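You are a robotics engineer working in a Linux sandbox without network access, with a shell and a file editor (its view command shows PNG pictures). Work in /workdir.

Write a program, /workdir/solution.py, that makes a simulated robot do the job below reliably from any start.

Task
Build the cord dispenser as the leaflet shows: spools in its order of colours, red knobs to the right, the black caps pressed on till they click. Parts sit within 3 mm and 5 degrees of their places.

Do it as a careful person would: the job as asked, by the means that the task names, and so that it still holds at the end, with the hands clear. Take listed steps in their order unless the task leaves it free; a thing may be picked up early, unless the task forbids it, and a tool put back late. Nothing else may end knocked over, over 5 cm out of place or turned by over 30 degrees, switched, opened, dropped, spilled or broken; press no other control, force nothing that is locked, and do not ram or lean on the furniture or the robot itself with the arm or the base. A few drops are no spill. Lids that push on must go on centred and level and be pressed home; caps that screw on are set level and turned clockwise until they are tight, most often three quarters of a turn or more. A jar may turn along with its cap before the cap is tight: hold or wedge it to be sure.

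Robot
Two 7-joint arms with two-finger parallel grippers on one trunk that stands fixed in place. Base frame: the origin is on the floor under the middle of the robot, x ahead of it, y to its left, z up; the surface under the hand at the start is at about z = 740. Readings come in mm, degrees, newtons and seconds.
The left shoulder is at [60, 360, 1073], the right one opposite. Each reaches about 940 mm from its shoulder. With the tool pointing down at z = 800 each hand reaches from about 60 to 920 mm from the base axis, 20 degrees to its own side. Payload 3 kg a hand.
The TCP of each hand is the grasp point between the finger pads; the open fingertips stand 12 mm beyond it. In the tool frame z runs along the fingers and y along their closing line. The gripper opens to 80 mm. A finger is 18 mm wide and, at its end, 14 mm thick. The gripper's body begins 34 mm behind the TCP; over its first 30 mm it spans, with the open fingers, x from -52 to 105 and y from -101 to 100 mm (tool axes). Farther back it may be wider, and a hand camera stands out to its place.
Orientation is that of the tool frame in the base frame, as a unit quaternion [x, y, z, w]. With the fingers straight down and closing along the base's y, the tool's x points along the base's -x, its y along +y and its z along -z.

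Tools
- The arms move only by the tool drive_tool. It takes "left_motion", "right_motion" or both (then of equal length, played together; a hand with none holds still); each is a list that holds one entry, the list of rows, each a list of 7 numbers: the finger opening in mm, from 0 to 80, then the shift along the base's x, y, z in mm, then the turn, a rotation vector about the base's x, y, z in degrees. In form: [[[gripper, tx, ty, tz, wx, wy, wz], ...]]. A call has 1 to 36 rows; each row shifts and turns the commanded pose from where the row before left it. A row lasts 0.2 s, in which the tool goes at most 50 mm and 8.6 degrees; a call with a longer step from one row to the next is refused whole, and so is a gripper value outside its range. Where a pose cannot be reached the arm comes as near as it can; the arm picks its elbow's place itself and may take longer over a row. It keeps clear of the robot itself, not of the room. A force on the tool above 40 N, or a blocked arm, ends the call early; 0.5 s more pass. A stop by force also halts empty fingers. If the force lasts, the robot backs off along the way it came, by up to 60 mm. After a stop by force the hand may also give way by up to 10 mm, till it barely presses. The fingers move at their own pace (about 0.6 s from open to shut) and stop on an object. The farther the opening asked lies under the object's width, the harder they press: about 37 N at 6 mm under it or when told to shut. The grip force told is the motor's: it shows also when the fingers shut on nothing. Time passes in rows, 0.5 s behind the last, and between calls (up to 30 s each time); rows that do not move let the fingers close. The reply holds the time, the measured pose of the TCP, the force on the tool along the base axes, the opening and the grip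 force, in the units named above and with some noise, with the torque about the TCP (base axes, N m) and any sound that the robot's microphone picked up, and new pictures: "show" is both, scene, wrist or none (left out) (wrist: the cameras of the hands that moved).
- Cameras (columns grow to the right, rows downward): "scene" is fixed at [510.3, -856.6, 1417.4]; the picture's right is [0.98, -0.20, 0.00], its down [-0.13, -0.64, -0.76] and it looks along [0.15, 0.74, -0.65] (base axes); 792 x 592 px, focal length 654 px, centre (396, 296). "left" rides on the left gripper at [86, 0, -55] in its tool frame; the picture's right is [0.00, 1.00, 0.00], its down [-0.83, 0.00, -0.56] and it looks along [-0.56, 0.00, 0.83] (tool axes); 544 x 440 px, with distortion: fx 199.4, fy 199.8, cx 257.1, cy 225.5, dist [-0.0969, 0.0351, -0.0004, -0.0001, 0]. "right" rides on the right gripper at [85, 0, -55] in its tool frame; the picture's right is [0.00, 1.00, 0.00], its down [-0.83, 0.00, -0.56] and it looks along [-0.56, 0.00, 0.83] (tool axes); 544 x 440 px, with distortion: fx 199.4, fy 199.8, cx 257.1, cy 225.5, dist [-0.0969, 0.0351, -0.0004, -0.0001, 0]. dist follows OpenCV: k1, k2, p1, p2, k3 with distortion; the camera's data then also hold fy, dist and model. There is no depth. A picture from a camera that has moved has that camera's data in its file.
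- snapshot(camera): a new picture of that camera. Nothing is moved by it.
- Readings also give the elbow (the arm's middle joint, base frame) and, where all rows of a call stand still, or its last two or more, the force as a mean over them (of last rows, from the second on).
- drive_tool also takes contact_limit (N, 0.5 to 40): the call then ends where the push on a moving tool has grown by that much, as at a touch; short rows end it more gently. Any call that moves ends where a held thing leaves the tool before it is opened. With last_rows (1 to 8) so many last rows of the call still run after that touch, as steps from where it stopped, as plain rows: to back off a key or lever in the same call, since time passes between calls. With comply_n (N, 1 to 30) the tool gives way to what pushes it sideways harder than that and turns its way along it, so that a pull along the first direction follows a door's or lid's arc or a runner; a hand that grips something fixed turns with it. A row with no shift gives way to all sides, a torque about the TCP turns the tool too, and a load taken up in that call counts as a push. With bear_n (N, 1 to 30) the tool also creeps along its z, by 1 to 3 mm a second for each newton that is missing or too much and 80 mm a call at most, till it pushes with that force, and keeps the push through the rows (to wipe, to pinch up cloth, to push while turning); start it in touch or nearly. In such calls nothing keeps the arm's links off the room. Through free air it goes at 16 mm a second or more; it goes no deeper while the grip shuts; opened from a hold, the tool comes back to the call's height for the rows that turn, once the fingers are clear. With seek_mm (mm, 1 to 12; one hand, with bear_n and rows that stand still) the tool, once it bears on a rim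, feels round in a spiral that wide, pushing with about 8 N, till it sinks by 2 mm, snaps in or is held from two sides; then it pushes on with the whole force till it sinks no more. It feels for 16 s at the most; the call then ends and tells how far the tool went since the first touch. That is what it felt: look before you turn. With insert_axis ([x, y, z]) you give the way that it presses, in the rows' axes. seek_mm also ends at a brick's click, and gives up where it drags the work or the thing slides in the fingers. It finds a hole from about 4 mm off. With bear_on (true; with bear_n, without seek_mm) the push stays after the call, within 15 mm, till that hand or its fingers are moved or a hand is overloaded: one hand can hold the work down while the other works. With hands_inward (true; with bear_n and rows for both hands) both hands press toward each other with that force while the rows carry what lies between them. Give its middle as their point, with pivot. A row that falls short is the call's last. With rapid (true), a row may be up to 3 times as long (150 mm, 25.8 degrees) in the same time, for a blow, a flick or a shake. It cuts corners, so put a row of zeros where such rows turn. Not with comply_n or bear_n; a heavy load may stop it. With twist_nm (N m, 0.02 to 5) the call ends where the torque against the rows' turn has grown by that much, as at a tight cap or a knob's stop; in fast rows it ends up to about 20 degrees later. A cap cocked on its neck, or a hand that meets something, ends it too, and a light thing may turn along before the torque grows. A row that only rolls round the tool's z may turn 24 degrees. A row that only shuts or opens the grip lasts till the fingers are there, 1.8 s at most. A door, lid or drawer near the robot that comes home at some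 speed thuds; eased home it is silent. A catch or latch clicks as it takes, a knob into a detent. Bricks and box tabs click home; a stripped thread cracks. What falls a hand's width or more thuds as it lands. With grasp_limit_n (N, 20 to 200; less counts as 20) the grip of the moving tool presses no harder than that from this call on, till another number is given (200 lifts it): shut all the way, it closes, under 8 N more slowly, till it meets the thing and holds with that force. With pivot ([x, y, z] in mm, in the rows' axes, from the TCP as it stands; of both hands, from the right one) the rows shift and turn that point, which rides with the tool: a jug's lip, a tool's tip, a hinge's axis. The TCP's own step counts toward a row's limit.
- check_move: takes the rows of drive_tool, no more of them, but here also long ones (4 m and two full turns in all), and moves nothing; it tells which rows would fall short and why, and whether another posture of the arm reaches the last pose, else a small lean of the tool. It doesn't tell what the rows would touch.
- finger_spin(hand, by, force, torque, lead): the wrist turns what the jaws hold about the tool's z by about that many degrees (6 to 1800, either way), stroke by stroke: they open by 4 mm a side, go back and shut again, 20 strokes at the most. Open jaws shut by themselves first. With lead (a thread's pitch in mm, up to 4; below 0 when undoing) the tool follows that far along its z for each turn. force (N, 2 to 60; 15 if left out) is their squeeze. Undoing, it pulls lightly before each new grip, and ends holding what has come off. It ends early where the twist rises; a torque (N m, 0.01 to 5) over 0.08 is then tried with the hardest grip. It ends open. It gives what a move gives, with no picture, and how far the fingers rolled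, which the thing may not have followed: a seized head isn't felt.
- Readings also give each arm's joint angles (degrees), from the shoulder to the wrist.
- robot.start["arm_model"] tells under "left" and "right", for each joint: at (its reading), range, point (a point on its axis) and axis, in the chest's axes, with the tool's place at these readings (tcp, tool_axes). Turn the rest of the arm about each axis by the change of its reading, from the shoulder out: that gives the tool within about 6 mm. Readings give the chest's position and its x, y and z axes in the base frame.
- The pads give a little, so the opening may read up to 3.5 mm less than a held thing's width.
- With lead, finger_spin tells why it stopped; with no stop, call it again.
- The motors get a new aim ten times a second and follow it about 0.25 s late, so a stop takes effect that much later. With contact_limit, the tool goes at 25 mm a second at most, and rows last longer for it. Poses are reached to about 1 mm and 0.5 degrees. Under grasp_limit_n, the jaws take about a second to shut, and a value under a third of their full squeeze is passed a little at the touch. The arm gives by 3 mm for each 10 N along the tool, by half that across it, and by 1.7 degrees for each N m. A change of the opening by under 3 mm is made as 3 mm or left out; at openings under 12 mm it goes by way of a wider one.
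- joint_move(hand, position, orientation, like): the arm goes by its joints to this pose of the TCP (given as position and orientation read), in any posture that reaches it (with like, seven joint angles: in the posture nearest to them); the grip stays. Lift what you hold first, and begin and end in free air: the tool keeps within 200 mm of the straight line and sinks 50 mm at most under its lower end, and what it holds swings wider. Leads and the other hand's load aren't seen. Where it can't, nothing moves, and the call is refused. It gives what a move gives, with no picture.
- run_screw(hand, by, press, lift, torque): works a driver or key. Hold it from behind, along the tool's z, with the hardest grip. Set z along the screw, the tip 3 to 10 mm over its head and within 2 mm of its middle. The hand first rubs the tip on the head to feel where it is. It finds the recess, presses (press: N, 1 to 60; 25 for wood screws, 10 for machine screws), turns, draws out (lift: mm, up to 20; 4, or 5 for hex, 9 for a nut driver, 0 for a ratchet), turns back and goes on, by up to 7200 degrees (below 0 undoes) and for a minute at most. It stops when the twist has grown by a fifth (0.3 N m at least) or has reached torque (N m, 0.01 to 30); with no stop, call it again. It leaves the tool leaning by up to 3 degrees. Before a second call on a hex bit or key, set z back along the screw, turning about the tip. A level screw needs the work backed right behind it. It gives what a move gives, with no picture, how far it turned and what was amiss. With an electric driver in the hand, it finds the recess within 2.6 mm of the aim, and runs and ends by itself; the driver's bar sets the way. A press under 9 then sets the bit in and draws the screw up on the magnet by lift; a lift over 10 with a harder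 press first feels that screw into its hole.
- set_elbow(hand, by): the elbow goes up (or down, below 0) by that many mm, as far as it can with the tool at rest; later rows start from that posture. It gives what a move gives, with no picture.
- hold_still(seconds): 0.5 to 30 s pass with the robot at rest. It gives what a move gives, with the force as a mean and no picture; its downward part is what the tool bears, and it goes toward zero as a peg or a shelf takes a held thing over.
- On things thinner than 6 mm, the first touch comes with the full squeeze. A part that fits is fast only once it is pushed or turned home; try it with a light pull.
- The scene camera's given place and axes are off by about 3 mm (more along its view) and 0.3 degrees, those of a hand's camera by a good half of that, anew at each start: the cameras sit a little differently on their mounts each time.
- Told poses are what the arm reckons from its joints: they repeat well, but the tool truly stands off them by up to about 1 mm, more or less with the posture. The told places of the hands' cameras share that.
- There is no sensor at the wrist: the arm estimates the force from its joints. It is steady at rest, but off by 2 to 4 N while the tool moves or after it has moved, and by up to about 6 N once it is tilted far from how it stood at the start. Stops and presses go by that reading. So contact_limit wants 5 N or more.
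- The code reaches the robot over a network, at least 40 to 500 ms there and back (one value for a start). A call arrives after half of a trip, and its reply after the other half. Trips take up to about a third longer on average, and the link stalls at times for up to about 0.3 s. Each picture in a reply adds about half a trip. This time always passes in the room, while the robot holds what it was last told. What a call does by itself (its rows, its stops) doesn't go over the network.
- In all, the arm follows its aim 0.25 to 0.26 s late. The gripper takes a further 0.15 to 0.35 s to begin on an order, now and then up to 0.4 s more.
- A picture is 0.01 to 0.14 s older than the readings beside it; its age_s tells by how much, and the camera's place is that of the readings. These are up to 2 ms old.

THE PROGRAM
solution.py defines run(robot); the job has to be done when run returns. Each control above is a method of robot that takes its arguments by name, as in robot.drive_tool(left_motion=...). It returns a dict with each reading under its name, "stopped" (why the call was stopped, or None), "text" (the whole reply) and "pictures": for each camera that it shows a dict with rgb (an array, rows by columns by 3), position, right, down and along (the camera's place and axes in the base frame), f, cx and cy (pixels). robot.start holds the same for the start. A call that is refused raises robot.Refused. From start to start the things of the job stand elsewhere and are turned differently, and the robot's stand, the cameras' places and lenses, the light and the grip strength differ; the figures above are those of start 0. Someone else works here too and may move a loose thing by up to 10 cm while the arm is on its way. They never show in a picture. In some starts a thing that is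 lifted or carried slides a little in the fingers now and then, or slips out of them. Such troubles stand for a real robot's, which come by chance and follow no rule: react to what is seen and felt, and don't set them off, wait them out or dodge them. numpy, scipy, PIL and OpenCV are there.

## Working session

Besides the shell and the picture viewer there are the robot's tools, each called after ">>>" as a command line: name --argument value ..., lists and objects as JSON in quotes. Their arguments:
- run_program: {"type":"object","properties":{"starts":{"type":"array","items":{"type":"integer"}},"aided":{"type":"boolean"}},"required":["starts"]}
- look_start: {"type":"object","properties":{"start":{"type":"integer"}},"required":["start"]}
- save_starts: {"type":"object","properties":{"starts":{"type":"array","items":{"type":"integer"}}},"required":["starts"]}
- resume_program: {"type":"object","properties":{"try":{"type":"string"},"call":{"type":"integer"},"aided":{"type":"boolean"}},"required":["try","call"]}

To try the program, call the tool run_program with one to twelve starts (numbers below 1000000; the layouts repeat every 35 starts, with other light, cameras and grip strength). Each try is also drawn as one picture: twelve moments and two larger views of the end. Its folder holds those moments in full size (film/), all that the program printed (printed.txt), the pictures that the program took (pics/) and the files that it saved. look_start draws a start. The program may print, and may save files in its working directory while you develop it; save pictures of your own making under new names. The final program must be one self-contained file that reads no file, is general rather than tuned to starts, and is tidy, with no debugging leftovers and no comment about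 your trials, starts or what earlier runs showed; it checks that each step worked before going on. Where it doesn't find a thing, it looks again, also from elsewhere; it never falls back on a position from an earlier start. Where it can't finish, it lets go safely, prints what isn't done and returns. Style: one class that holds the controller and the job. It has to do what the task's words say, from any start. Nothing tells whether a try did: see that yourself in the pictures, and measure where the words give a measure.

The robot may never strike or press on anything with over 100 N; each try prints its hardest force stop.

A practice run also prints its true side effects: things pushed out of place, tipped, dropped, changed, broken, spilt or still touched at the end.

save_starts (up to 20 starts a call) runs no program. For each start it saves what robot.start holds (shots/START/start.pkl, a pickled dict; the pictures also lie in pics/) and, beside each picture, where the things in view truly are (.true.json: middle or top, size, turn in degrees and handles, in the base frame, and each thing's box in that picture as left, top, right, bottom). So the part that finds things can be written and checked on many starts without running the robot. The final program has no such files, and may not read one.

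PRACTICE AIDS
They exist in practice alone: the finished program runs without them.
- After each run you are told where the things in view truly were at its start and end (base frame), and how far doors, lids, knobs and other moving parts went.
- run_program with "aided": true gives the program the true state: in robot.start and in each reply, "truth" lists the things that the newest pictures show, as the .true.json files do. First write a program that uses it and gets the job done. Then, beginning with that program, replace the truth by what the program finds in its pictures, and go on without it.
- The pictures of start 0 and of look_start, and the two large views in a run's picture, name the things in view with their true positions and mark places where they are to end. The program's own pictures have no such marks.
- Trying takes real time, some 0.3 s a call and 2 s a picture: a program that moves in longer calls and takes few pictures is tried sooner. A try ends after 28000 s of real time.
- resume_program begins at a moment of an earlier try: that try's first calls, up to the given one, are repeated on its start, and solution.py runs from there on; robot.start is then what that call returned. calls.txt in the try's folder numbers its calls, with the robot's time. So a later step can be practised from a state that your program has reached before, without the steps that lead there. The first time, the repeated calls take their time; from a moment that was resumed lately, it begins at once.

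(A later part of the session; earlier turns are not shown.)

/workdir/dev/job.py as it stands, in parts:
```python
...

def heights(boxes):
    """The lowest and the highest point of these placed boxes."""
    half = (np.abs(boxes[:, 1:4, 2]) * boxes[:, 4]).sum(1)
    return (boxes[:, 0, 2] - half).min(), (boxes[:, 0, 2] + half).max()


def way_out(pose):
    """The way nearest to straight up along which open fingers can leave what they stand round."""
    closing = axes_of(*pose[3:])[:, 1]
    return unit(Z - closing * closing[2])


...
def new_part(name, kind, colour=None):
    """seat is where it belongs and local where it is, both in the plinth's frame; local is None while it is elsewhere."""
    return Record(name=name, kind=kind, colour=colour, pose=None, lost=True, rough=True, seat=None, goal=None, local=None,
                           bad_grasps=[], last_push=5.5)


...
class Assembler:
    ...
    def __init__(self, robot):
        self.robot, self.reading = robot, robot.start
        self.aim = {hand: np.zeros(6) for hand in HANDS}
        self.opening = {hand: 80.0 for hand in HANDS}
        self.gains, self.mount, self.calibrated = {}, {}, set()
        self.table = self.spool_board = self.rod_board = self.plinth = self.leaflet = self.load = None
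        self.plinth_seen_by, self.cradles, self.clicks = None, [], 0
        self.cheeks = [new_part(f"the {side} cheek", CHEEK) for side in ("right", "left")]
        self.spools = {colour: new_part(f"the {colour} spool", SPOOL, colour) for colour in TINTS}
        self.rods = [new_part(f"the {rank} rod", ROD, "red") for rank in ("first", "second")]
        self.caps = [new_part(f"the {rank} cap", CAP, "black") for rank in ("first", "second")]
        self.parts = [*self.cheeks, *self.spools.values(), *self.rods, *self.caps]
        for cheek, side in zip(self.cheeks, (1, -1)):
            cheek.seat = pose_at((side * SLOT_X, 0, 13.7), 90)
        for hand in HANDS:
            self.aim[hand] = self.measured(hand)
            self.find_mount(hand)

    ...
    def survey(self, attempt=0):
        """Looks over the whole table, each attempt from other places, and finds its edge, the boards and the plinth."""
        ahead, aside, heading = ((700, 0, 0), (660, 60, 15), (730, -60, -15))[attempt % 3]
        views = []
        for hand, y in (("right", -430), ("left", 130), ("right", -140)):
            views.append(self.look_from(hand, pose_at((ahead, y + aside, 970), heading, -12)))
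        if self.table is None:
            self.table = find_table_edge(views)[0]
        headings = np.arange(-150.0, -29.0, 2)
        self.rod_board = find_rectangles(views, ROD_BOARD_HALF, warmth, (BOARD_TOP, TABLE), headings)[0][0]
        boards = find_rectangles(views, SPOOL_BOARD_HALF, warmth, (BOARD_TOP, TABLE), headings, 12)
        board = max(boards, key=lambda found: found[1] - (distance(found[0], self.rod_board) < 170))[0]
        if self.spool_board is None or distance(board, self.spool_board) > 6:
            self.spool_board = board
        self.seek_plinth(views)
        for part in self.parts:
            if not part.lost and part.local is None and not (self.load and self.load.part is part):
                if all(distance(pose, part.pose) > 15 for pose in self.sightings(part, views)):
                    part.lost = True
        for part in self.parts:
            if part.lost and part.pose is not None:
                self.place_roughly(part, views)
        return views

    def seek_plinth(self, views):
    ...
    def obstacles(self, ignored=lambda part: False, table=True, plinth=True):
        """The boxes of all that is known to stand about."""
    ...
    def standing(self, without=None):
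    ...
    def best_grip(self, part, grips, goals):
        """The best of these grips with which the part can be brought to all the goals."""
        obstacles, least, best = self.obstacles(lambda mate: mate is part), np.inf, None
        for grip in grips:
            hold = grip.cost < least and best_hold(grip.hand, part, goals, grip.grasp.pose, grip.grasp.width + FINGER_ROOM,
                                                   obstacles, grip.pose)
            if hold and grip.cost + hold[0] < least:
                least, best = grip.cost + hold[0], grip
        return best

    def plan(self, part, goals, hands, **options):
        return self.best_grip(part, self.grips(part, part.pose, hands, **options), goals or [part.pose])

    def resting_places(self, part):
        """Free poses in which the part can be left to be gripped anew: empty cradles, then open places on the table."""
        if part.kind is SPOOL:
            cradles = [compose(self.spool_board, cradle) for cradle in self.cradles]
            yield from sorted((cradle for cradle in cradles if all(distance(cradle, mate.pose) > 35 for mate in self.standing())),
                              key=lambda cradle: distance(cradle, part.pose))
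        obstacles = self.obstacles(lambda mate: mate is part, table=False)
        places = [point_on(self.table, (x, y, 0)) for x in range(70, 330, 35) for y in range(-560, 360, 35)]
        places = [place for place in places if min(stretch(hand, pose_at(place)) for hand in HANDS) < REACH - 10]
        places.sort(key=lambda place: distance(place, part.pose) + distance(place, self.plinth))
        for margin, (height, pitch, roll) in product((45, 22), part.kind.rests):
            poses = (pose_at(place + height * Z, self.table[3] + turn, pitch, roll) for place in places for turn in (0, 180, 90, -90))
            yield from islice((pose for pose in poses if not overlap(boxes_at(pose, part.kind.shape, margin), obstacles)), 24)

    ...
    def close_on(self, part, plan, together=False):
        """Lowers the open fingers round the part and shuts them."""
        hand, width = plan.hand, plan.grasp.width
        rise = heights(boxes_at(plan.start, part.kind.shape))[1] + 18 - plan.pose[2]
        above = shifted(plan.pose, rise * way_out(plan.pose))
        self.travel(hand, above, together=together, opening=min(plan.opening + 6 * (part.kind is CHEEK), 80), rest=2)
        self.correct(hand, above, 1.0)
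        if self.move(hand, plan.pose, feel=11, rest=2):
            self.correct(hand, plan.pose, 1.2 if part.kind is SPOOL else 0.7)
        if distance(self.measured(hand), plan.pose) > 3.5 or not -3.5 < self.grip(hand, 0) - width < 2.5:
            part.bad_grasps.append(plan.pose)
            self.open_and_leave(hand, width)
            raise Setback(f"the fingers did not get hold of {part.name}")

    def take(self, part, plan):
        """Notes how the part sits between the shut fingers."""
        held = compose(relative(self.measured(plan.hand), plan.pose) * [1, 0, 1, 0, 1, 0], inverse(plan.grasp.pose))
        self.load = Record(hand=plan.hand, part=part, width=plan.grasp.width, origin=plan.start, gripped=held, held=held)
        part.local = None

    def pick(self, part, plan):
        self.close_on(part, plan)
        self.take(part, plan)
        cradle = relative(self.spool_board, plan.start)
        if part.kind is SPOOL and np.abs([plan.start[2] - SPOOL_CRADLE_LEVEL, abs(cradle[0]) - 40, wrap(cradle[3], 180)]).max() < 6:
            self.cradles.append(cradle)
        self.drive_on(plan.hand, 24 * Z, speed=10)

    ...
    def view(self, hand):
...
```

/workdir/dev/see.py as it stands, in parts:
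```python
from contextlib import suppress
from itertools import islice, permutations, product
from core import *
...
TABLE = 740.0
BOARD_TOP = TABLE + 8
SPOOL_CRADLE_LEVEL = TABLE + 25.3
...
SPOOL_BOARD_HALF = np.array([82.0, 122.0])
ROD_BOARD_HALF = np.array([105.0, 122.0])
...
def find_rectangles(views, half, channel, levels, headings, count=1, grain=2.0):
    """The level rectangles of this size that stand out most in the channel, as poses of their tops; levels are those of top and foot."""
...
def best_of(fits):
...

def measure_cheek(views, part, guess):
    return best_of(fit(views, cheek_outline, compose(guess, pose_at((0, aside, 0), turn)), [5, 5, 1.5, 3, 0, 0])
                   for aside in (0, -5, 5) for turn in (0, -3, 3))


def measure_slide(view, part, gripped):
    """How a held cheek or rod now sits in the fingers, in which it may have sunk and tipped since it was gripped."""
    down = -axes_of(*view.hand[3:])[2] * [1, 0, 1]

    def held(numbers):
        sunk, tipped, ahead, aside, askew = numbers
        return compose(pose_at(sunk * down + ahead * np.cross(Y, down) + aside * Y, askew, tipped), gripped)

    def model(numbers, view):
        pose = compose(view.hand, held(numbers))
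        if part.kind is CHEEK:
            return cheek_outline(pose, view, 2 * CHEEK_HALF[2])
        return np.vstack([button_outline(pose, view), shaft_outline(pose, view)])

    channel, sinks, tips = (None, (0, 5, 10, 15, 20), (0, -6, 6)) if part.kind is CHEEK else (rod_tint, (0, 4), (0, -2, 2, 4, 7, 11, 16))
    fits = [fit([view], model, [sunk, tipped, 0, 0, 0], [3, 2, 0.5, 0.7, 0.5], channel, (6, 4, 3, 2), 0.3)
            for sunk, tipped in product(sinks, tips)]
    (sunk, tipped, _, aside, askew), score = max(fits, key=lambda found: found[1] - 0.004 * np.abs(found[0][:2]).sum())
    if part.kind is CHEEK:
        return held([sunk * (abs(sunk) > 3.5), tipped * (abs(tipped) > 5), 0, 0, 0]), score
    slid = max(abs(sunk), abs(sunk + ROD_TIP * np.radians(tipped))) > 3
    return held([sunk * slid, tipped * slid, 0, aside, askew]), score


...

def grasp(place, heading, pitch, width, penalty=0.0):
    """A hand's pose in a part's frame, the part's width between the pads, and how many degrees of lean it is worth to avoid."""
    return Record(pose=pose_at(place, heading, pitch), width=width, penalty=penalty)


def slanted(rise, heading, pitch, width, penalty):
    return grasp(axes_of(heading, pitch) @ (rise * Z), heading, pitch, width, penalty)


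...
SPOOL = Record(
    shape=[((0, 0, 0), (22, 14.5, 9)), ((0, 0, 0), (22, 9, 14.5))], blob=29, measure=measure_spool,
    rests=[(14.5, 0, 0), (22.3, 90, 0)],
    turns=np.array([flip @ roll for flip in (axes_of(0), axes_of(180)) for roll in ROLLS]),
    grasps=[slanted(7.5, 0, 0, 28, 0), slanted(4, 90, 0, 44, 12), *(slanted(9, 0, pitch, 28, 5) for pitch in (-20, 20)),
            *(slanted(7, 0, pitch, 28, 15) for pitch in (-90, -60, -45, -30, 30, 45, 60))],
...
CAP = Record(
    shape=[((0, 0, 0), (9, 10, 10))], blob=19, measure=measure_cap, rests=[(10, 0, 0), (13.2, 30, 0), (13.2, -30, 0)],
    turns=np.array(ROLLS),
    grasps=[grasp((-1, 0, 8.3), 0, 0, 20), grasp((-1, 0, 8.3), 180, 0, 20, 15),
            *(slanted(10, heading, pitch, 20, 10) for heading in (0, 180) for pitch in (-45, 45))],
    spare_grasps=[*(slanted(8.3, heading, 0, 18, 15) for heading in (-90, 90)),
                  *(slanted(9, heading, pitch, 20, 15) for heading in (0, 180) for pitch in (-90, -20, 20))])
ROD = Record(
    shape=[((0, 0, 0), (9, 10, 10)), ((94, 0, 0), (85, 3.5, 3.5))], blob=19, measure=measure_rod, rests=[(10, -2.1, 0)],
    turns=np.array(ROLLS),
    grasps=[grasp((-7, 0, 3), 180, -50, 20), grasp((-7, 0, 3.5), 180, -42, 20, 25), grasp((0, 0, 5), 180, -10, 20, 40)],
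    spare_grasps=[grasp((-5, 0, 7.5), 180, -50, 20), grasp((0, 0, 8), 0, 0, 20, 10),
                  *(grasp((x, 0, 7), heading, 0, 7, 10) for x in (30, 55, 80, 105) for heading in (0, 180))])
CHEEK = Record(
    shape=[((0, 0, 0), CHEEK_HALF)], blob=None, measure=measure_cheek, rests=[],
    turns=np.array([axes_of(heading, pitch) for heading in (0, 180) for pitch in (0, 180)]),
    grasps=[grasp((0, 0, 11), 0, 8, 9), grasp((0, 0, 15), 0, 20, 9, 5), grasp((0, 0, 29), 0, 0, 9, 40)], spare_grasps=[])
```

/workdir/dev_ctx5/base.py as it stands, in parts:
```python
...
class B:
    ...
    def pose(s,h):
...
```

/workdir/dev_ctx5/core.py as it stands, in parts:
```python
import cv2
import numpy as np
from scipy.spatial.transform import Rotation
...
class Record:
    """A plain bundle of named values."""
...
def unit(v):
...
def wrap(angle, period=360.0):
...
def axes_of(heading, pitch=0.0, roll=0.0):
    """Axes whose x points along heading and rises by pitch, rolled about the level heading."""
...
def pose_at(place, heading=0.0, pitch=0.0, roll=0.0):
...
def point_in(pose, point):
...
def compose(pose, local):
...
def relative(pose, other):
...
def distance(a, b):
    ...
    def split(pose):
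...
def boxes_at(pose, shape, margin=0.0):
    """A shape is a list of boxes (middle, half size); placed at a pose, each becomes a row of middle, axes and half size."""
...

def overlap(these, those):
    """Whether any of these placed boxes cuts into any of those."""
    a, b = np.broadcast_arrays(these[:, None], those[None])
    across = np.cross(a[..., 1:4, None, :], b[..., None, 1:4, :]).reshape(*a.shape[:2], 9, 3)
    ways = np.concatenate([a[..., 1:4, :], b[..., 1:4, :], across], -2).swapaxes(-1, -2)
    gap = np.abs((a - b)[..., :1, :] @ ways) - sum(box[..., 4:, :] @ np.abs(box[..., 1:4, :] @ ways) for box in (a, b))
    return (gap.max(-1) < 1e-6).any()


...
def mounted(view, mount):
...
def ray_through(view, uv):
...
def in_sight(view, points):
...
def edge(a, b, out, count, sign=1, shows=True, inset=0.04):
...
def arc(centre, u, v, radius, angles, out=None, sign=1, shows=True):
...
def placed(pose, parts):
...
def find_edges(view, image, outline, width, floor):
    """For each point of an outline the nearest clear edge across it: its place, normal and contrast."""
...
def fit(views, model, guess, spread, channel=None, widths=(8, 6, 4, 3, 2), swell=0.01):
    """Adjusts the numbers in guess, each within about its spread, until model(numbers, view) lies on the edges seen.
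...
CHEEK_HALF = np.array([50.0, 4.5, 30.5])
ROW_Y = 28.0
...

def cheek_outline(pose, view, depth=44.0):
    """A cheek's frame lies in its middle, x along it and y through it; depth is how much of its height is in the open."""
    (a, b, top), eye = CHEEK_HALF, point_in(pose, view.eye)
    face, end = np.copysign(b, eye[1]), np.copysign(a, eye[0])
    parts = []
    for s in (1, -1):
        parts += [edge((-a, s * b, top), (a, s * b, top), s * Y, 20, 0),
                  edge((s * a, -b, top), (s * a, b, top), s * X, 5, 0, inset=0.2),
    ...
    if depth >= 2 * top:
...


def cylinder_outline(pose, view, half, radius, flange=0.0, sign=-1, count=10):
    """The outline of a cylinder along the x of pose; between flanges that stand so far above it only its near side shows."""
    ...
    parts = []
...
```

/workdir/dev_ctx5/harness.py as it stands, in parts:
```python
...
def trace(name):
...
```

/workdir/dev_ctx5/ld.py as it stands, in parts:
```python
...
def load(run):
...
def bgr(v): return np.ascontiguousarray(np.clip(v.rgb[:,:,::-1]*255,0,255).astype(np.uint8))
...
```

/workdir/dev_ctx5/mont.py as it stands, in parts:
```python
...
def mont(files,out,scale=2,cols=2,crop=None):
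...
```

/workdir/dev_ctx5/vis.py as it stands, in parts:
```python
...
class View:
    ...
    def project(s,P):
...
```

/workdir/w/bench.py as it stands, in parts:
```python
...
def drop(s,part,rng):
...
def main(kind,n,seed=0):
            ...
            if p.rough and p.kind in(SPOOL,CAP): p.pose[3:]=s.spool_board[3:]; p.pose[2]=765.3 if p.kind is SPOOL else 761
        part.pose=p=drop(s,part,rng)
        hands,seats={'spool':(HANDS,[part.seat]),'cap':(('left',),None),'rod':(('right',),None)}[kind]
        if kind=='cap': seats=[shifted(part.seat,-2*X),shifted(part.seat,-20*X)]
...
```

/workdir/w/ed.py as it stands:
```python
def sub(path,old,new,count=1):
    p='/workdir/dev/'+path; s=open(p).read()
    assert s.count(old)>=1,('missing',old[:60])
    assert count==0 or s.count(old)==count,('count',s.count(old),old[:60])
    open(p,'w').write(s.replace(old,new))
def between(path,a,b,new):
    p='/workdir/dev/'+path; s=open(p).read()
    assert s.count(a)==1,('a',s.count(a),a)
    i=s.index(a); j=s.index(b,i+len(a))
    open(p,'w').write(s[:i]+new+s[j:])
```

```bash
cd /workdir/w && python3 - <<'E'
from ed import *
sub('see.py','''def grasp(place, heading, pitch, width, penalty=0.0):
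    """A hand's pose in a part's frame, the part's width between the pads, and how many degrees of lean it is worth to avoid."""
    return Record(pose=pose_at(place, heading, pitch), width=width, penalty=penalty)


def slanted(rise, heading, pitch, width, penalty):
    return grasp(axes_of(heading, pitch) @ (rise * Z), heading, pitch, width, penalty)
''','''def grasp(place, heading, pitch, width, penalty=0.0, give=0.0):
    """A hand's pose in a part's frame, with the part's width between the pads and what the grasp is worth to avoid.

    A part that is gripped askew may turn in the shutting fingers and so become narrower by give.
    """
    return Record(pose=pose_at(place, heading, pitch), width=width, penalty=penalty, give=give)


def slanted(rise, heading, pitch, *rest):
    return grasp(axes_of(heading, pitch) @ (rise * Z), heading, pitch, *rest)
''')
sub('see.py','''*(slanted(9, heading, pitch, 20, 15) for heading in (0, 180) for pitch in (-90, -20, 20))])''','''*(slanted(9, heading, pitch, 20, 15) for heading in (0, 180) for pitch in (-90, -20, 20)),
                  *(slanted(9, heading, pitch, 26, 45, 8) for heading in range(0, 360, 15) if heading % 90 for pitch in (0, -20))])''')
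sub('see.py','for x in (30, 55, 80, 105) for heading','for x in (45, 75, 105, 130) for heading')
sub('job.py','''        cradle = relative(self.spool_board, plan.start)
        if part.kind is SPOOL and np.abs([plan.start[2] - SPOOL_CRADLE_LEVEL, abs(cradle[0]) - 40, wrap(cradle[3], 180)]).max() < 6:
            self.cradles.append(cradle)
''','''        if part.untouched and plan.start[2] > TABLE + 18:
            part.cradle = plan.start
        part.untouched = False
''')
between('job.py','        if part.kind is SPOOL:\n            cradles','        obstacles = self.obstacles(lambda mate: mate is part, table=False)','''        cradles = [mate.cradle for mate in self.parts if mate.kind is part.kind and mate.cradle is not None]
        yield from sorted((cradle for cradle in cradles if all(distance(cradle, mate.pose) > 35 for mate in self.standing())),
                          key=lambda cradle: distance(cradle, part.pose))
''')
sub('job.py','obstacles)), 24)','obstacles)), 60)')
sub('job.py','self.plinth_seen_by, self.cradles, self.clicks = None, [], 0','self.plinth_seen_by, self.clicks = None, 0')
sub('job.py','''local=None,
                           bad_grasps=[], last_push=5.5)''','''local=None,
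                  untouched=True, cradle=None, bad_grasps=[], last_push=5.5)''')
between('job.py','        self.rod_board = find_rect','        self.seek_plinth(views)','''        rod_board = find_rectangles(views, ROD_BOARD_HALF, warmth, (BOARD_TOP, TABLE), headings)[0][0]
        boards = find_rectangles(views, SPOOL_BOARD_HALF, warmth, (BOARD_TOP, TABLE), headings, 12)
        spool_board = max(boards, key=lambda found: found[1] - (distance(found[0], rod_board) < 170))[0]
        for old, new, kinds in ((self.rod_board, rod_board, (ROD, CHEEK)), (self.spool_board, spool_board, (SPOOL, CAP))):
            for part in self.parts:
                if part.kind in kinds and part.cradle is not None and distance(old, new) > 6:
                    part.cradle = None
        self.rod_board, self.spool_board = rod_board, spool_board
''')
sub('job.py','not -3.5 < self.grip(hand, 0) - width < 2.5','not -3.5 - plan.grasp.give < self.grip(hand, 0) - width < 2.5')
sub('job.py','''self.load = Record(hand=plan.hand, part=part, width=plan.grasp.width, origin=plan.start, gripped=held, held=held)''',
 '''width = self.reading[plan.hand + "_grip_width"] if plan.grasp.give else plan.grasp.width
        self.load = Record(hand=plan.hand, part=part, width=width, origin=plan.start, gripped=held, held=held)''')
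sub('job.py','''        obstacles, least, best = self.obstacles(lambda mate: mate is part), np.inf, None
        for grip in grips:''','''        obstacles, least, best = self.obstacles(lambda mate: mate is part), np.inf, None
        for grip in grips:''')
sub('job.py','''        return self.best_grip(part, self.grips(part, part.pose, hands, **options), goals or [part.pose])''',
'''        """The best grip that takes the part from where it lies straight to the goals."""
        grips = [grip for grip in self.grips(part, part.pose, hands, **options) if not grip.grasp.give]
        return self.best_grip(part, grips, goals) if goals else next(iter(grips), None)''')
E
python3 - <<'E'
import re
s=open('/workdir/w/bench.py').read()
s=s.replace("        part.pose=p=drop(s,part,rng)\n","""        for p in s.parts:
            p.untouched=p.local is None and p is not part; p.cradle=None
        part.cradle=part.pose.copy()
        for p,c in zip(s.spools.values(),getattr(s,'cradles',[])):
            if p is not part: p.cradle=compose(s.spool_board,c)
        part.pose=p=drop(s,part,rng)
""")
open('/workdir/w/bench.py','w').write(s)
E
python3 bench.py cap 50 | cut -c1-250; python3 bench.py rod 40 | cut -c1-250
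```

```text
1 033_start5 219 the second cap [ 671.5   76.4  749.  -169.8   90.     0. ] plinth [-134.5    8. ] board [ 93.6 -68.5] FAIL  2.2s
13 033_start12 302 the second cap [605.5   0.3 750.  123.8   0.    0. ] plinth [-119.4  -10.6] board [  69.7 -134.5] FAIL  3.9s
37 033_start8 232 the first cap [651.3  82.2 749.   31.1  90.    0. ] plinth [-104.9  -34.8] board [  87.8 -138.7] FAIL  0.9s
42 033_start4 219 the first cap [649.1  54.8 750.   -0.4   0.    0. ] plinth [-124.4  -14. ] board [  63.2 -142.9] FAIL  4.0s
Counter({'ok1': 30, 'ok0': 16, 'FAIL': 4}) 58s
9 033_start8 183 the first rod [ 687.2 -176.5  750.   154.5   -2.1    0. ] plinth [153.1   4. ] board [ 346.5 -102.8] FAIL  0.7s
22 033_start5 165 the second rod [ 658.7 -215.1  750.    26.8   -2.1    0. ] plinth [156.9  -1.8] board [385.1 -81.3] FAIL  0.5s
26 033_start11 179 the first rod [ 698.9 -212.7  750.   174.    -2.1    0. ] plinth [142.4  38.2] board [332.7 -91.1] FAIL  0.6s
37 033_start8 208 the second rod [ 715.6 -179.9  750.    24.5   -2.1    0. ] plinth [156.2  33.9] board [349.9 -74.4] FAIL  0.4s
Counter({'ok1': 27, 'ok0': 9, 'FAIL': 4}) 10s
```

```bash
cd /workdir/w && cat > a.py <<'E'
import sys; sys.path.insert(0,'/workdir/dev')
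from ld import *
ims=[]
for r in (16,17,18,19,20,21,22,24):
    d=load(f'035_start{r}')
    print(r,' '.join(f"{i}:{e['tag']}" for i,e in enumerate(d) if e['tag'] in('near','close')))
    for i,e in enumerate(d):
        if e['tag']=='close' and d[i-1]['tag']!='close':
            t=min((t for t in e['truth'] if 'cheek' in t['name']),key=lambda t:np.linalg.norm(project(e['v'],np.array(t['centre']))-[257,225]))
            print('   ',i,t['centre'],t['yaw'],t['tilt'],t['foot_top_z'])
            ims.append(bgr(e['v'])[70:370,110:410])
mont(ims,'a.png',0.75,6)
E
python3 a.py
```

```text
16 8:near 12:close 13:close 18:near 22:close 23:close
    12 [788.0, -415.0, 781.0] -125.0 0 [751.0, 812.0]
    22 [789.0, -415.0, 781.0] -125.0 0 [751.0, 812.0]
17 8:near 12:close 13:close 18:near 22:close 23:close
    12 [766.0, -284.0, 781.0] -80.0 0 [751.0, 812.0]
    22 [759.0, -243.0, 756.0] 99.0 112 [740.0, 771.0]
18 16:near 20:close 21:close
    20 [760.0, -329.0, 787.0] -89.0 7 [751.0, 824.0]
19 16:near 20:close 21:close
    20 [611.0, -241.0, 782.0] -91.0 0 [752.0, 813.0]
20 8:near 12:close 13:close 18:near 22:close 23:close
    12 [840.0, -391.0, 781.0] -79.0 0 [751.0, 812.0]
    22 [819.0, -285.0, 765.0] 101.0 108 [751.0, 778.0]
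21 16:near 20:close 21:close
    20 [739.0, -252.0, 744.0] 90.0 90 [740.0, 749.0]
22 8:near 12:close 13:close 18:near 22:close 23:close
    12 [827.0, -248.0, 754.0] -93.0 77 [740.0, 769.0]
    22 [822.0, -238.0, 753.0] -84.0 73 [740.0, 767.0]
24 16:near 20:close 21:close
    20 [724.0, -260.0, 744.0] 98.0 90 [740.0, 749.0]
```

View /workdir/w/a.png

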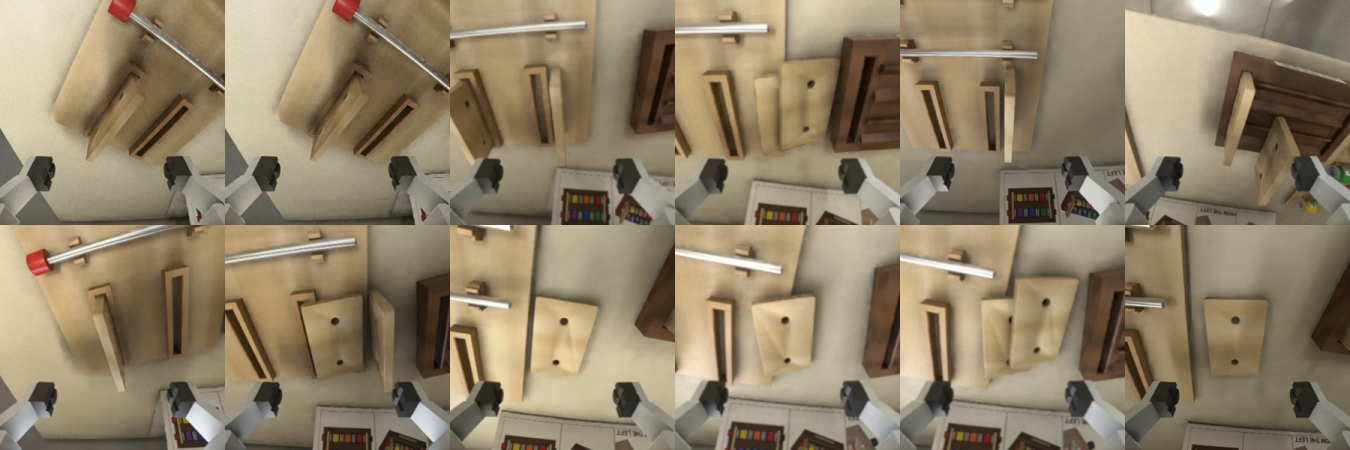

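```bash
cd /workdir/w && python3 - <<'E'
from ed import *
between('core.py','def cheek_outline','def cylinder_outline','''def cheek_outline(pose, view, sunk=13.0):
    """A cheek's frame lies in its middle, x along it and y through it; what lies more than sunk below that may be hidden."""
    eye, parts = point_in(pose, view.eye), []
    for k, count in enumerate((20, 5, 12)):
        along, u, v = np.roll(np.eye(3), -k, 0)
        for one, two in product((u, -u), (v, -v)):
            corner, half = (one + two) * CHEEK_HALF, along * CHEEK_HALF
            facing = max((eye - corner) @ one, (eye - corner) @ two) > 20
            parts.append(edge(corner - half, corner + half, one + two, count, 0, facing, 0.8 / count))
    for side in (1, -1):
        parts.append(arc((side * ROW_Y, np.copysign(CHEEK_HALF[1], eye[1]), 0.5), X, Z, 4.0, np.arange(12) * np.pi / 6, None, 0,
                         abs(unit(eye)[1]) > 0.4))
    outline = placed(pose, parts)
    outline[:, 10] *= outline[:, 2] > pose[2] - sunk
    return outline


''')
sub('core.py','import cv2\n','from itertools import product\nimport cv2\n')
sub('see.py','cheek_outline(pose, view, 2 * CHEEK_HALF[2])','cheek_outline(pose, view, np.inf)')
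E
cat > t_cheek.py <<'E'
import sys; sys.path.insert(0,'/workdir/dev')
from ld import *
def holes(view):
    value=cv2.GaussianBlur(view.rgb[...,0],(0,0),0.7)
    round_=cv2.morphologyEx(value,cv2.MORPH_CLOSE,cv2.getStructuringElement(cv2.MORPH_ELLIPSE,(15,15)))
    dark=1-value/(round_+0.01)
    return dark
ims=[]
for r,i in ((16,12),(17,23),(18,21),(19,20),(20,22),(22,23)):
    d=load(f'035_start{r}'); v=d[i]['v']
    dk=holes(v); ims+=[bgr(v)[40:380,90:430],cv2.cvtColor((np.clip(dk*1.5,0,1)*255).astype(np.uint8),cv2.COLOR_GRAY2BGR)[40:380,90:430]]
mont(ims,'a.png',1,4)
E
python3 t_cheek.py
```

```text
(no output)
```

View /workdir/w/a.png

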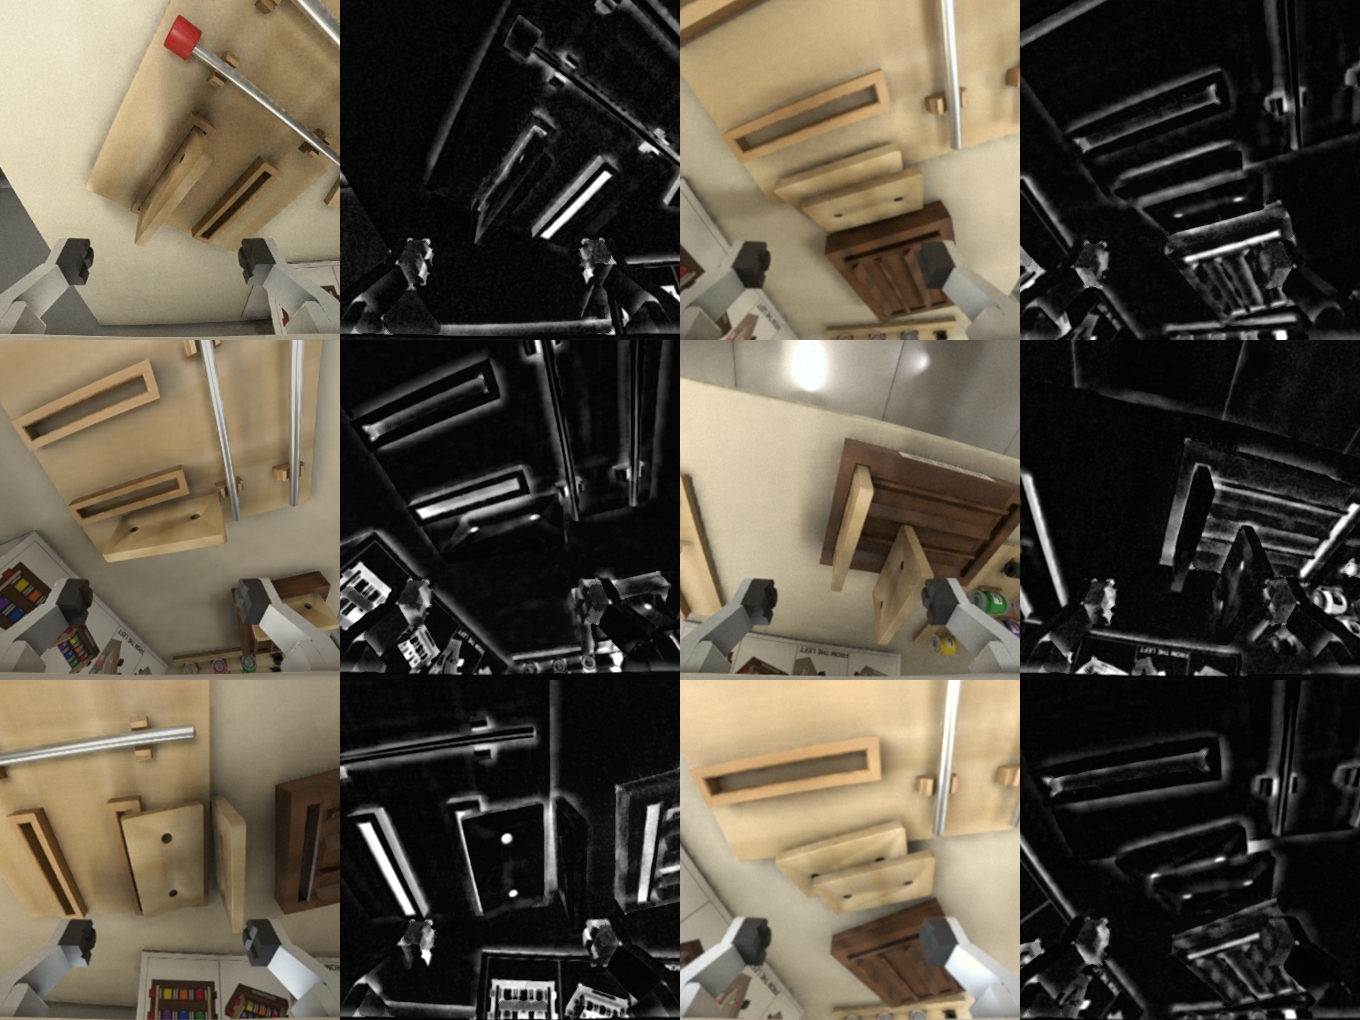

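```bash
cd /workdir/w && python3 - <<'E'
from ed import *
between('see.py','def measure_cheek','def measure_slide','''def find_holes(view, count=12):
    """The pixels of the small spots that are most clearly darker than light wood all round them."""
    red, _, blue = cv2.split(cv2.GaussianBlur(view.rgb, (0, 0), 0.9))
    rings = [cv2.circle(np.zeros((19, 19), np.uint8), (9, 9), radius, 1) for radius in (5, 8)]
    around = np.max([cv2.erode(red, ring) for ring in rings], 0)
    depth = (1 - red / (around + 0.01)) * (around > 0.4 * np.median(red)) * (cv2.blur(red - 1.2 * blue, (15, 15)) > 0)
    depth = cv2.GaussianBlur(np.maximum(depth, 0), (0, 0), 1.5)
    rows, columns = np.nonzero((depth == cv2.dilate(depth, np.ones((9, 9), np.uint8))) & (depth > 0.04))
    return np.c_[columns, rows][np.argsort(-depth[rows, columns])[:count]]


def cheeks_by_holes(view):
    """The poses at which a cheek would show its holes at two of the view's dark spots."""
    levels = np.arange(TABLE + 4, TABLE + 75)
    for pair, pitch in product(combinations(ray_through(view, find_holes(view)), 2), (0, -12, 12)):
        ends = [view.eye + ray * ((levels + side * ROW_Y * np.sin(np.radians(pitch)) - view.eye[2]) / min(ray[2], -0.02))[:, None]
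                for ray, side in zip(pair, (-1, 1))]
        miss = np.abs(np.linalg.norm(ends[1] - ends[0], axis=1) - 2 * ROW_Y)
        one, two = (end[miss.argmin()] for end in ends)
        heading = np.degrees(np.arctan2(*(two - one)[1::-1]))
        for roll in range(-90, 90, 10) if miss.min() < 1.5 else ():
            face = compose(pose_at((one + two) / 2, heading, pitch), pose_at((0, 0, 0), 0, 0, roll))
            pose = compose(face, pose_at(-np.copysign(CHEEK_HALF[1], point_in(face, view.eye)[1]) * Y))
            if abs(unit(point_in(pose, view.eye))[1]) > 0.2 and -6 < heights(boxes_at(pose, CHEEK.shape))[0] - TABLE < 50:
                yield pose


def cheek_support(views, pose, width):
    """The share of a cheek's outline that has a clear edge within so many pixels."""
    shares = []
    for view in views:
        outline = cheek_outline(pose, view)
        outline = outline[(outline[:, 10] > 0) & in_sight(view, outline[:, :3])]
        shares.append(np.clip(find_edges(view, view.light, outline, width, 0.015)[2] / 0.08, 0, 1).mean() if len(outline) > 30 else 0)
    return np.mean(shares)


def fit_cheek(views, start, spread):
    numbers, _ = fit(views, lambda change, view: cheek_outline(compose(start, change), view), np.zeros(6), spread)
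    pose = compose(start, numbers)
    return pose, cheek_support(views, pose, 1.0)


def measure_cheek(views, part, guess):
    return best_of(fit_cheek(views, compose(guess, pose_at((0, aside, 0), turn)), [5, 5, 0, 3, 0, 0])
                   for aside in (0, -5, 5) for turn in (0, -3, 3))


def seek_cheeks(views, count=10):
    """Measures the cheeks that the views' dark spots suggest, however they lie."""
    poses = sorted((pose for view in views for pose in cheeks_by_holes(view)), key=lambda pose: -cheek_support(views, pose, 2.5))
    return [fit_cheek(views, pose, [6, 6, 6, 6, 6, 6]) for pose in poses[:count]]


''')
sub('see.py','import islice, permutations','import combinations, islice, permutations')
s=open('/workdir/dev/job.py').read()
i=s.index('def heights(boxes)'); j=s.index('def way_out')
sub('job.py',s[i:j],'')
sub('core.py','def overlap(',s[i:j]+'def overlap(')
E
sed -i 's/from itertools import islice, permutations, product/from itertools import combinations, islice, permutations, product/' build.py
cat > t_cheek.py <<'E'
import sys; sys.path.insert(0,'/workdir/dev')
from ld import *
np.set_printoptions(precision=1)
for r in (16,17,18,19,20,21,22,24):
    d=load(f'035_start{r}')
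    for i,e in enumerate(d):
        if e['tag']=='close' and d[i-1]['tag']!='close':
            views=[e['v'],d[i+1]['v']]; t0=time.time()
            n=sum(1 for v in views for _ in cheeks_by_holes(v))
            res=sorted(seek_cheeks(views),key=lambda r:-r[1])
            T=[t for t in e['truth'] if 'cheek' in t['name']]
            print(r,i,n,f'{time.time()-t0:.1f}s',[(t['centre'],t['tilt']) for t in T])
            last=[]
            for p,sc in res:
                if all(distance(p,q)>2 for q in last) and len(last)<3:
                    last.append(p); t=min(T,key=lambda t:distance(np.array(t['centre']),p))
                    print('     ',f'{sc:.2f}',p,'err',p[:3]-t['centre'],f'tilt {np.degrees(np.arccos(axes_of(*p[3:])[2,2])):.0f}')
E
python3 t_cheek.py
```

```text
16 12 475 2.1s [([809.0, -190.0, 744.0], 90), ([788.0, -415.0, 781.0], 0)]
      0.86 [ 788.6 -414.1  781.2  145.3    0.5   -0.8] err [0.6 0.9 0.2] tilt 1
      0.85 [ 808.7 -189.   743.5  114.4 -122.6  -89.8] err [-0.3  1.  -0.5] tilt 90
      0.71 [ 806.5 -195.1  747.4   89.9  -86.3  -82.9] err [-2.5 -5.1  3.4] tilt 90
16 22 378 1.8s [([809.0, -190.0, 744.0], 90), ([789.0, -415.0, 781.0], 0)]
      0.90 [ 808.4 -189.8  744.   -57.2  -49.3   89.5] err [-0.6  0.2 -0. ] tilt 90
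      0.85 [ 789.2 -414.3  781.7  145.1    0.6   -1.4] err [0.2 0.7 0.7] tilt 2
      0.85 [ 806.1 -192.6  746.1  -86.2  -84.2   85.8] err [-2.9 -2.6  2.1] tilt 90
17 12 450 2.0s [([766.0, -284.0, 781.0], 0), ([788.0, -385.0, 781.0], 0)]
      0.67 [ 788.5 -386.3  780.8    8.9   -0.    -1.8] err [ 0.5 -1.3 -0.2] tilt 2
      0.59 [ 787.7 -383.7  783.7    8.9    0.1  -18.5] err [-0.3  1.3  2.7] tilt 19
      0.49 [ 713.2 -312.   803.1 -173.9  -20.3   20.7] err [-52.8 -28.   22.1] tilt 29
17 22 556 2.4s [([759.0, -243.0, 756.0], 112), ([743.0, -221.0, 756.0], 112)]
      0.83 [ 743.  -220.8  754.3    8.    -1.3   67.8] err [-0.   0.2 -1.7] tilt 68
      0.60 [ 740.7 -217.5  757.5   -2.1   11.7  -73.7] err [-2.3  3.5  1.5] tilt 74
18 20 415 1.8s [([648.0, -145.0, 782.0], 0), ([760.0, -329.0, 787.0], 7)]
      0.94 [ 759.5 -328.9  787.     1.6   -8.4    1.7] err [-0.5  0.1 -0. ] tilt 9
      0.69 [ 760.8 -324.5  781.9   -2.7   -2.7    2. ] err [ 0.8  4.5 -5.1] tilt 3
      0.57 [ 763.  -321.1  777.3   -8.6    4.8    1.5] err [ 3.   7.9 -9.7] tilt 5
19 20 302 1.6s [([611.0, -241.0, 782.0], 0), ([651.0, -189.0, 805.0], 0)]
      0.93 [ 651.7 -187.8  806.2    0.8   -0.7    1.1] err [0.7 1.2 1.2] tilt 1
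      0.84 [ 652.1 -185.8  805.3   -1.1    0.3    2.3] err [1.1 3.2 0.3] tilt 2
      0.75 [ 654.9 -176.8  800.   -11.9    7.2    2.9] err [ 3.9 12.2 -5. ] tilt 8
20 12 449 2.2s [([810.0, -238.0, 770.0], 0), ([840.0, -391.0, 781.0], 0)]
      0.96 [ 809.8 -236.6  770.6   17.4   -0.2    2.4] err [-0.2  1.4  0.6] tilt 2
      0.91 [ 839.7 -390.6  781.9   11.6   -0.6    2.1] err [-0.3  0.4  0.9] tilt 2
      0.76 [ 810.  -236.   768.6   16.8    0.3  -17.7] err [ 0.   2.  -1.4] tilt 18
20 22 506 2.4s [([810.0, -238.0, 770.0], 0), ([819.0, -285.0, 765.0], 108)]
      0.91 [ 809.7 -237.1  771.    17.4   -0.5    1.9] err [-0.3  0.9  1. ] tilt 2
      0.89 [ 819.8 -285.2  764.9   10.6   -1.1   72.3] err [ 0.8 -0.2 -0.1] tilt 72
      0.71 [ 821.7 -285.4  761.3 -164.6  176.1  -80.1] err [ 2.7 -0.4 -3.7] tilt 100
21 20 563 2.4s [([641.0, -156.0, 782.0], 0), ([739.0, -252.0, 744.0], 90)]
      0.86 [ 739.6 -252.   743.9  171.5    8.2  -88.3] err [ 0.6  0.  -0.1] tilt 88
      0.63 [ 739.2 -253.8  746.7 -243.    66.7  -83.5] err [ 0.2 -1.8  2.7] tilt 87
      0.38 [ 727.6 -256.1  763.7 -247.8   64.8  -75.7] err [-11.4  -4.1  19.7] tilt 84
22 12 414 2.2s [([827.0, -248.0, 754.0], 77), ([841.0, -399.0, 781.0], 0)]
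      0.79 [ 827.5 -247.8  753.8   -3.9  -15.3   75.8] err [ 0.5  0.2 -0.2] tilt 76
      0.76 [ 828.1 -248.1  751.8  170.1 -158.8  -81.6] err [ 1.1 -0.1 -2.2] tilt 98
      0.51 [ 826.6 -251.3  758.8  -19.5  -37.7   71.6] err [-0.4 -3.3  4.8] tilt 76
22 22 841 3.6s [([822.0, -238.0, 753.0], 73), ([799.0, -210.0, 753.0], 107)]
      0.81 [ 799.6 -209.6  752.8    4.8   -1.4   72.7] err [ 0.6  0.4 -0.2] tilt 73
      0.56 [ 821.3 -237.1  754.1 -198.3   24.1  -89.4] err [-0.7  0.9  1.1] tilt 89
24 20 824 3.2s [([642.0, -156.0, 782.0], 0), ([724.0, -260.0, 744.0], 90)]
      0.95 [ 723.9 -259.4  743.3 -198.4   26.5  -88.8] err [-0.1  0.6 -0.7] tilt 89
      0.55 [ 723.  -263.8  748.9  118.8 -104.   -81.7] err [-1.  -3.8  4.9] tilt 92
      0.53 [ 722.  -265.   751.8  -48.1  -66.2   77.8] err [-2.  -5.   7.8] tilt 85
```

```bash
cd /workdir/w && cat > t_cheek2.py <<'E'
import sys,re; sys.path.insert(0,'/workdir/dev')
from ld import *
import importlib.util
sp=importlib.util.spec_from_file_location('oldcore','/workdir/dev_ctx5/core.py'); oc=importlib.util.module_from_spec(sp); sp.loader.exec_module(oc)
import see
np.set_printoptions(precision=1)
rng=np.random.default_rng(0)
H=[];S=[];M=[]
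for run in sorted(glob.glob('/workdir/runs/03[356]_*')+glob.glob('/workdir/runs/028_*')):
    r=run.split('/')[-1]
    try: d=load(r)
    except Exception: continue
    L=open(run+'/trace.txt').read().split('\n')
    for k,l in enumerate(L):
        m=re.match(r' *(\d+) .*examine (\w+) cheek \[(.*)\]',l)
        if m:
            g=np.array(m[3].split(),float); c=int(m[1]); vs=[e for e in d if e['call']>c and e['tag']=='examine'][:2]
            if abs(g[2]-781)>0.01 or len(vs)<2: continue
            t=min((t for e in vs for t in e['truth'] if 'cheek' in t['name']),key=lambda t:distance(np.array(t['centre']),g))
            for e in vs: e['v']=mounted(e['v'],e['mount'])
            g[2]=781.2
            p,sc=measure_cheek([e['v'] for e in vs],None,g); H.append([*point_in(p,t['centre']),wrap(t['yaw']-p[3]-90,180),sc])
            if np.abs(H[-1][:4]).max()>1.5 or sc<0.72: print(r,c,np.array(H[-1]),sc,t['centre'],g)
        m=re.match(r' *(\d+) .*cheek_error (\w+) cheek \[v(\d+) v(\d+)\]',l)
        if m:
            vs=[d[int(m[3])],d[int(m[4])]]; P=d[int(m[4])+1]['plinth'] if int(m[4])+1<len(d) else vs[1]['plinth']; goal=compose(P,pose_at((73.5 if m[2]=='right' else -73.5,0,13.7),90))
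            if int(m[1])<130:
                a=[fit([e['v'] for e in vs],o,goal,[1.5,1.5,3,1,3,0],widths=(5,3,2)) for o in (cheek_outline,oc.cheek_outline)]
                S.append([*relative(goal,a[0][0])[:5],a[0][1],*relative(goal,a[1][0])[:5],a[1][1]])
    for e in d:
        if e['tag'] in('note_slide','set_cheek') and e['load'] and 'cheek' in e['load']['name']:
            part=Record(kind=CHEEK); out=[]
            for o in (cheek_outline,lambda p,v,s:oc.cheek_outline(p,v,61)):
                see.cheek_outline=o; h,sc=measure_slide(e['v'],part,e['load']['gripped']); out+=[*relative(e['load']['gripped'],h)[[2,4]],sc]
            see.cheek_outline=cheek_outline; M.append(out)
np.set_printoptions(precision=2)
H=np.array(H);S=np.array(S);M=np.array(M)
print(len(H),H.mean(0),H.std(0),H[:,4].min())
print(len(S),np.median(S,0),np.percentile(np.abs(S),90,axis=0),np.percentile(S[:,[5,11]],[0,5,20],axis=0),sep='\n')
print(len(M),np.percentile(M[:,[2,5]],[0,10,50],axis=0)); print(M[np.abs(M[:,[0,1,3,4]]).max(1)>0.1])
E
python3 t_cheek2.py
```

```text
028_start7 8 [-0.4 -0.5 -0.2 -0.5  0.7] 0.6664203509266018 [848.0, -322.0, 781.0] [ 846.4 -313.9  781.2   -2.     0.     0. ]
035_start19 31 [-1.8 -1.2 -0.2 -0.2  0.8] 0.8185346105889062 [792.0, -542.0, 781.0] [ 792.4 -540.1  781.2    2.     0.     0. ]
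55 [-0.18 -0.12 -0.2  -0.24  0.84] [0.57 0.57 0.   0.36 0.06] 0.6664203509266018
68
[ 0.24 -0.77  0.53  0.11 -0.24  0.88  0.31 -0.89  0.54 -0.   -0.31  0.79]
[0.69 1.15 1.09 0.7  0.92 0.92 0.79 1.27 1.03 0.74 0.89 0.88]
[[0.33 0.33]
 [0.59 0.6 ]
 [0.83 0.74]]
46 [[0.65 0.53]
 [0.86 0.84]
 [0.92 0.91]]
[[-18.83  -0.     0.92 -18.5   -0.     0.94]
 [ 12.27  -0.     0.9   12.22  -0.     0.89]
 [  4.06  -0.     0.91   0.    -0.     0.89]
 [  0.08  -5.35   0.65   0.     0.     0.53]
 [  0.11  -6.57   0.71   0.     0.     0.57]]
```

```bash
cd /workdir/w && cat > t_cheek.py <<'E'
import sys; sys.path.insert(0,'/workdir/dev')
from ld import *
np.set_printoptions(precision=2)
def off(view,pose):
    def model(n,view):
        p=compose(pose,np.r_[n[:6]]); o=cheek_outline(p,view); o[-24:,:3]+=axes_of(*p[3:])[:,2]*(n[6]-0.5)
        face=point_in(p,o[:,:3])[:,1]*point_in(p,view.eye)[1]>4*abs(point_in(p,view.eye)[1]); o[:,10]*=face
        return o
    return fit([view],model,np.zeros(7),[1,1,1,1,1,1,3],widths=(2,2),swell=0.5)[0][6]
for r in (16,17,18,19,20,21,22,24):
    d=load(f'035_start{r}')
    for i,e in enumerate(d):
        if e['tag']=='close' and d[i-1]['tag']!='close':
            views=[e['v'],d[i+1]['v']]
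            res=sorted(seek_cheeks(views),key=lambda r:-r[1]); last=[]
            T=[t for t in e['truth'] if 'cheek' in t['name']]
            for p,sc in res:
                if sc>0.75 and all(distance(p,q)>20 for q in last):
                    last.append(p); t=min(T,key=lambda t:distance(np.array(t['centre']),p))
                    print(r,i,t['centre'],t['tilt'],'est z',axes_of(*p[3:])[:,2],[f'{off(v,p):.2f} ({abs(unit(point_in(p,v.eye))[1]):.2f})' for v in views])
E
python3 t_cheek.py
```

```text
16 12 [788.0, -415.0, 781.0] 0 est z [-0.   -0.02  1.  ] ['0.00 (0.28)', '0.67 (0.54)']
16 12 [809.0, -190.0, 744.0] 90 est z [ 0.14  0.99 -0.  ] ['-1.26 (0.58)', '-1.83 (0.49)']
16 22 [809.0, -190.0, 744.0] 90 est z [-0.14 -0.99  0.01] ['1.22 (0.58)', '1.98 (0.49)']
16 22 [789.0, -415.0, 781.0] 0 est z [-0.01 -0.03  1.  ] ['0.00 (0.27)', '0.37 (0.53)']
17 22 [743.0, -221.0, 756.0] 112 est z [ 0.15 -0.91  0.38] ['0.64 (0.73)', '1.46 (0.47)']
18 20 [760.0, -329.0, 787.0] 7 est z [ 0.15 -0.02  0.99] ['0.00 (0.02)', '1.07 (0.51)']
19 20 [651.0, -189.0, 805.0] 0 est z [ 0.01 -0.02  1.  ] ['0.00 (0.36)', '1.08 (0.74)']
20 12 [810.0, -238.0, 770.0] 0 est z [ 0.02 -0.04  1.  ] ['1.33 (0.53)', '0.82 (0.78)']
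20 12 [840.0, -391.0, 781.0] 0 est z [ 0.02 -0.03  1.  ] ['0.00 (0.15)', '1.68 (0.45)']
20 22 [810.0, -238.0, 770.0] 0 est z [ 0.02 -0.03  1.  ] ['0.00 (0.16)', '1.62 (0.64)']
20 22 [819.0, -285.0, 765.0] 108 est z [ 0.19 -0.93  0.3 ] ['-0.08 (0.80)', '0.90 (0.63)']
21 20 [739.0, -252.0, 744.0] 90 est z [-0.   -1.    0.03] ['0.03 (0.82)', '0.85 (0.81)']
22 12 [827.0, -248.0, 754.0] 77 est z [ 0.2  -0.95  0.24] ['-0.02 (0.78)', '0.69 (0.67)']
22 22 [799.0, -210.0, 753.0] 107 est z [ 0.1  -0.95  0.3 ] ['0.25 (0.76)', '0.95 (0.53)']
24 20 [724.0, -260.0, 744.0] 90 est z [ 0.14 -0.99  0.02] ['0.05 (0.82)', '0.71 (0.82)']
```

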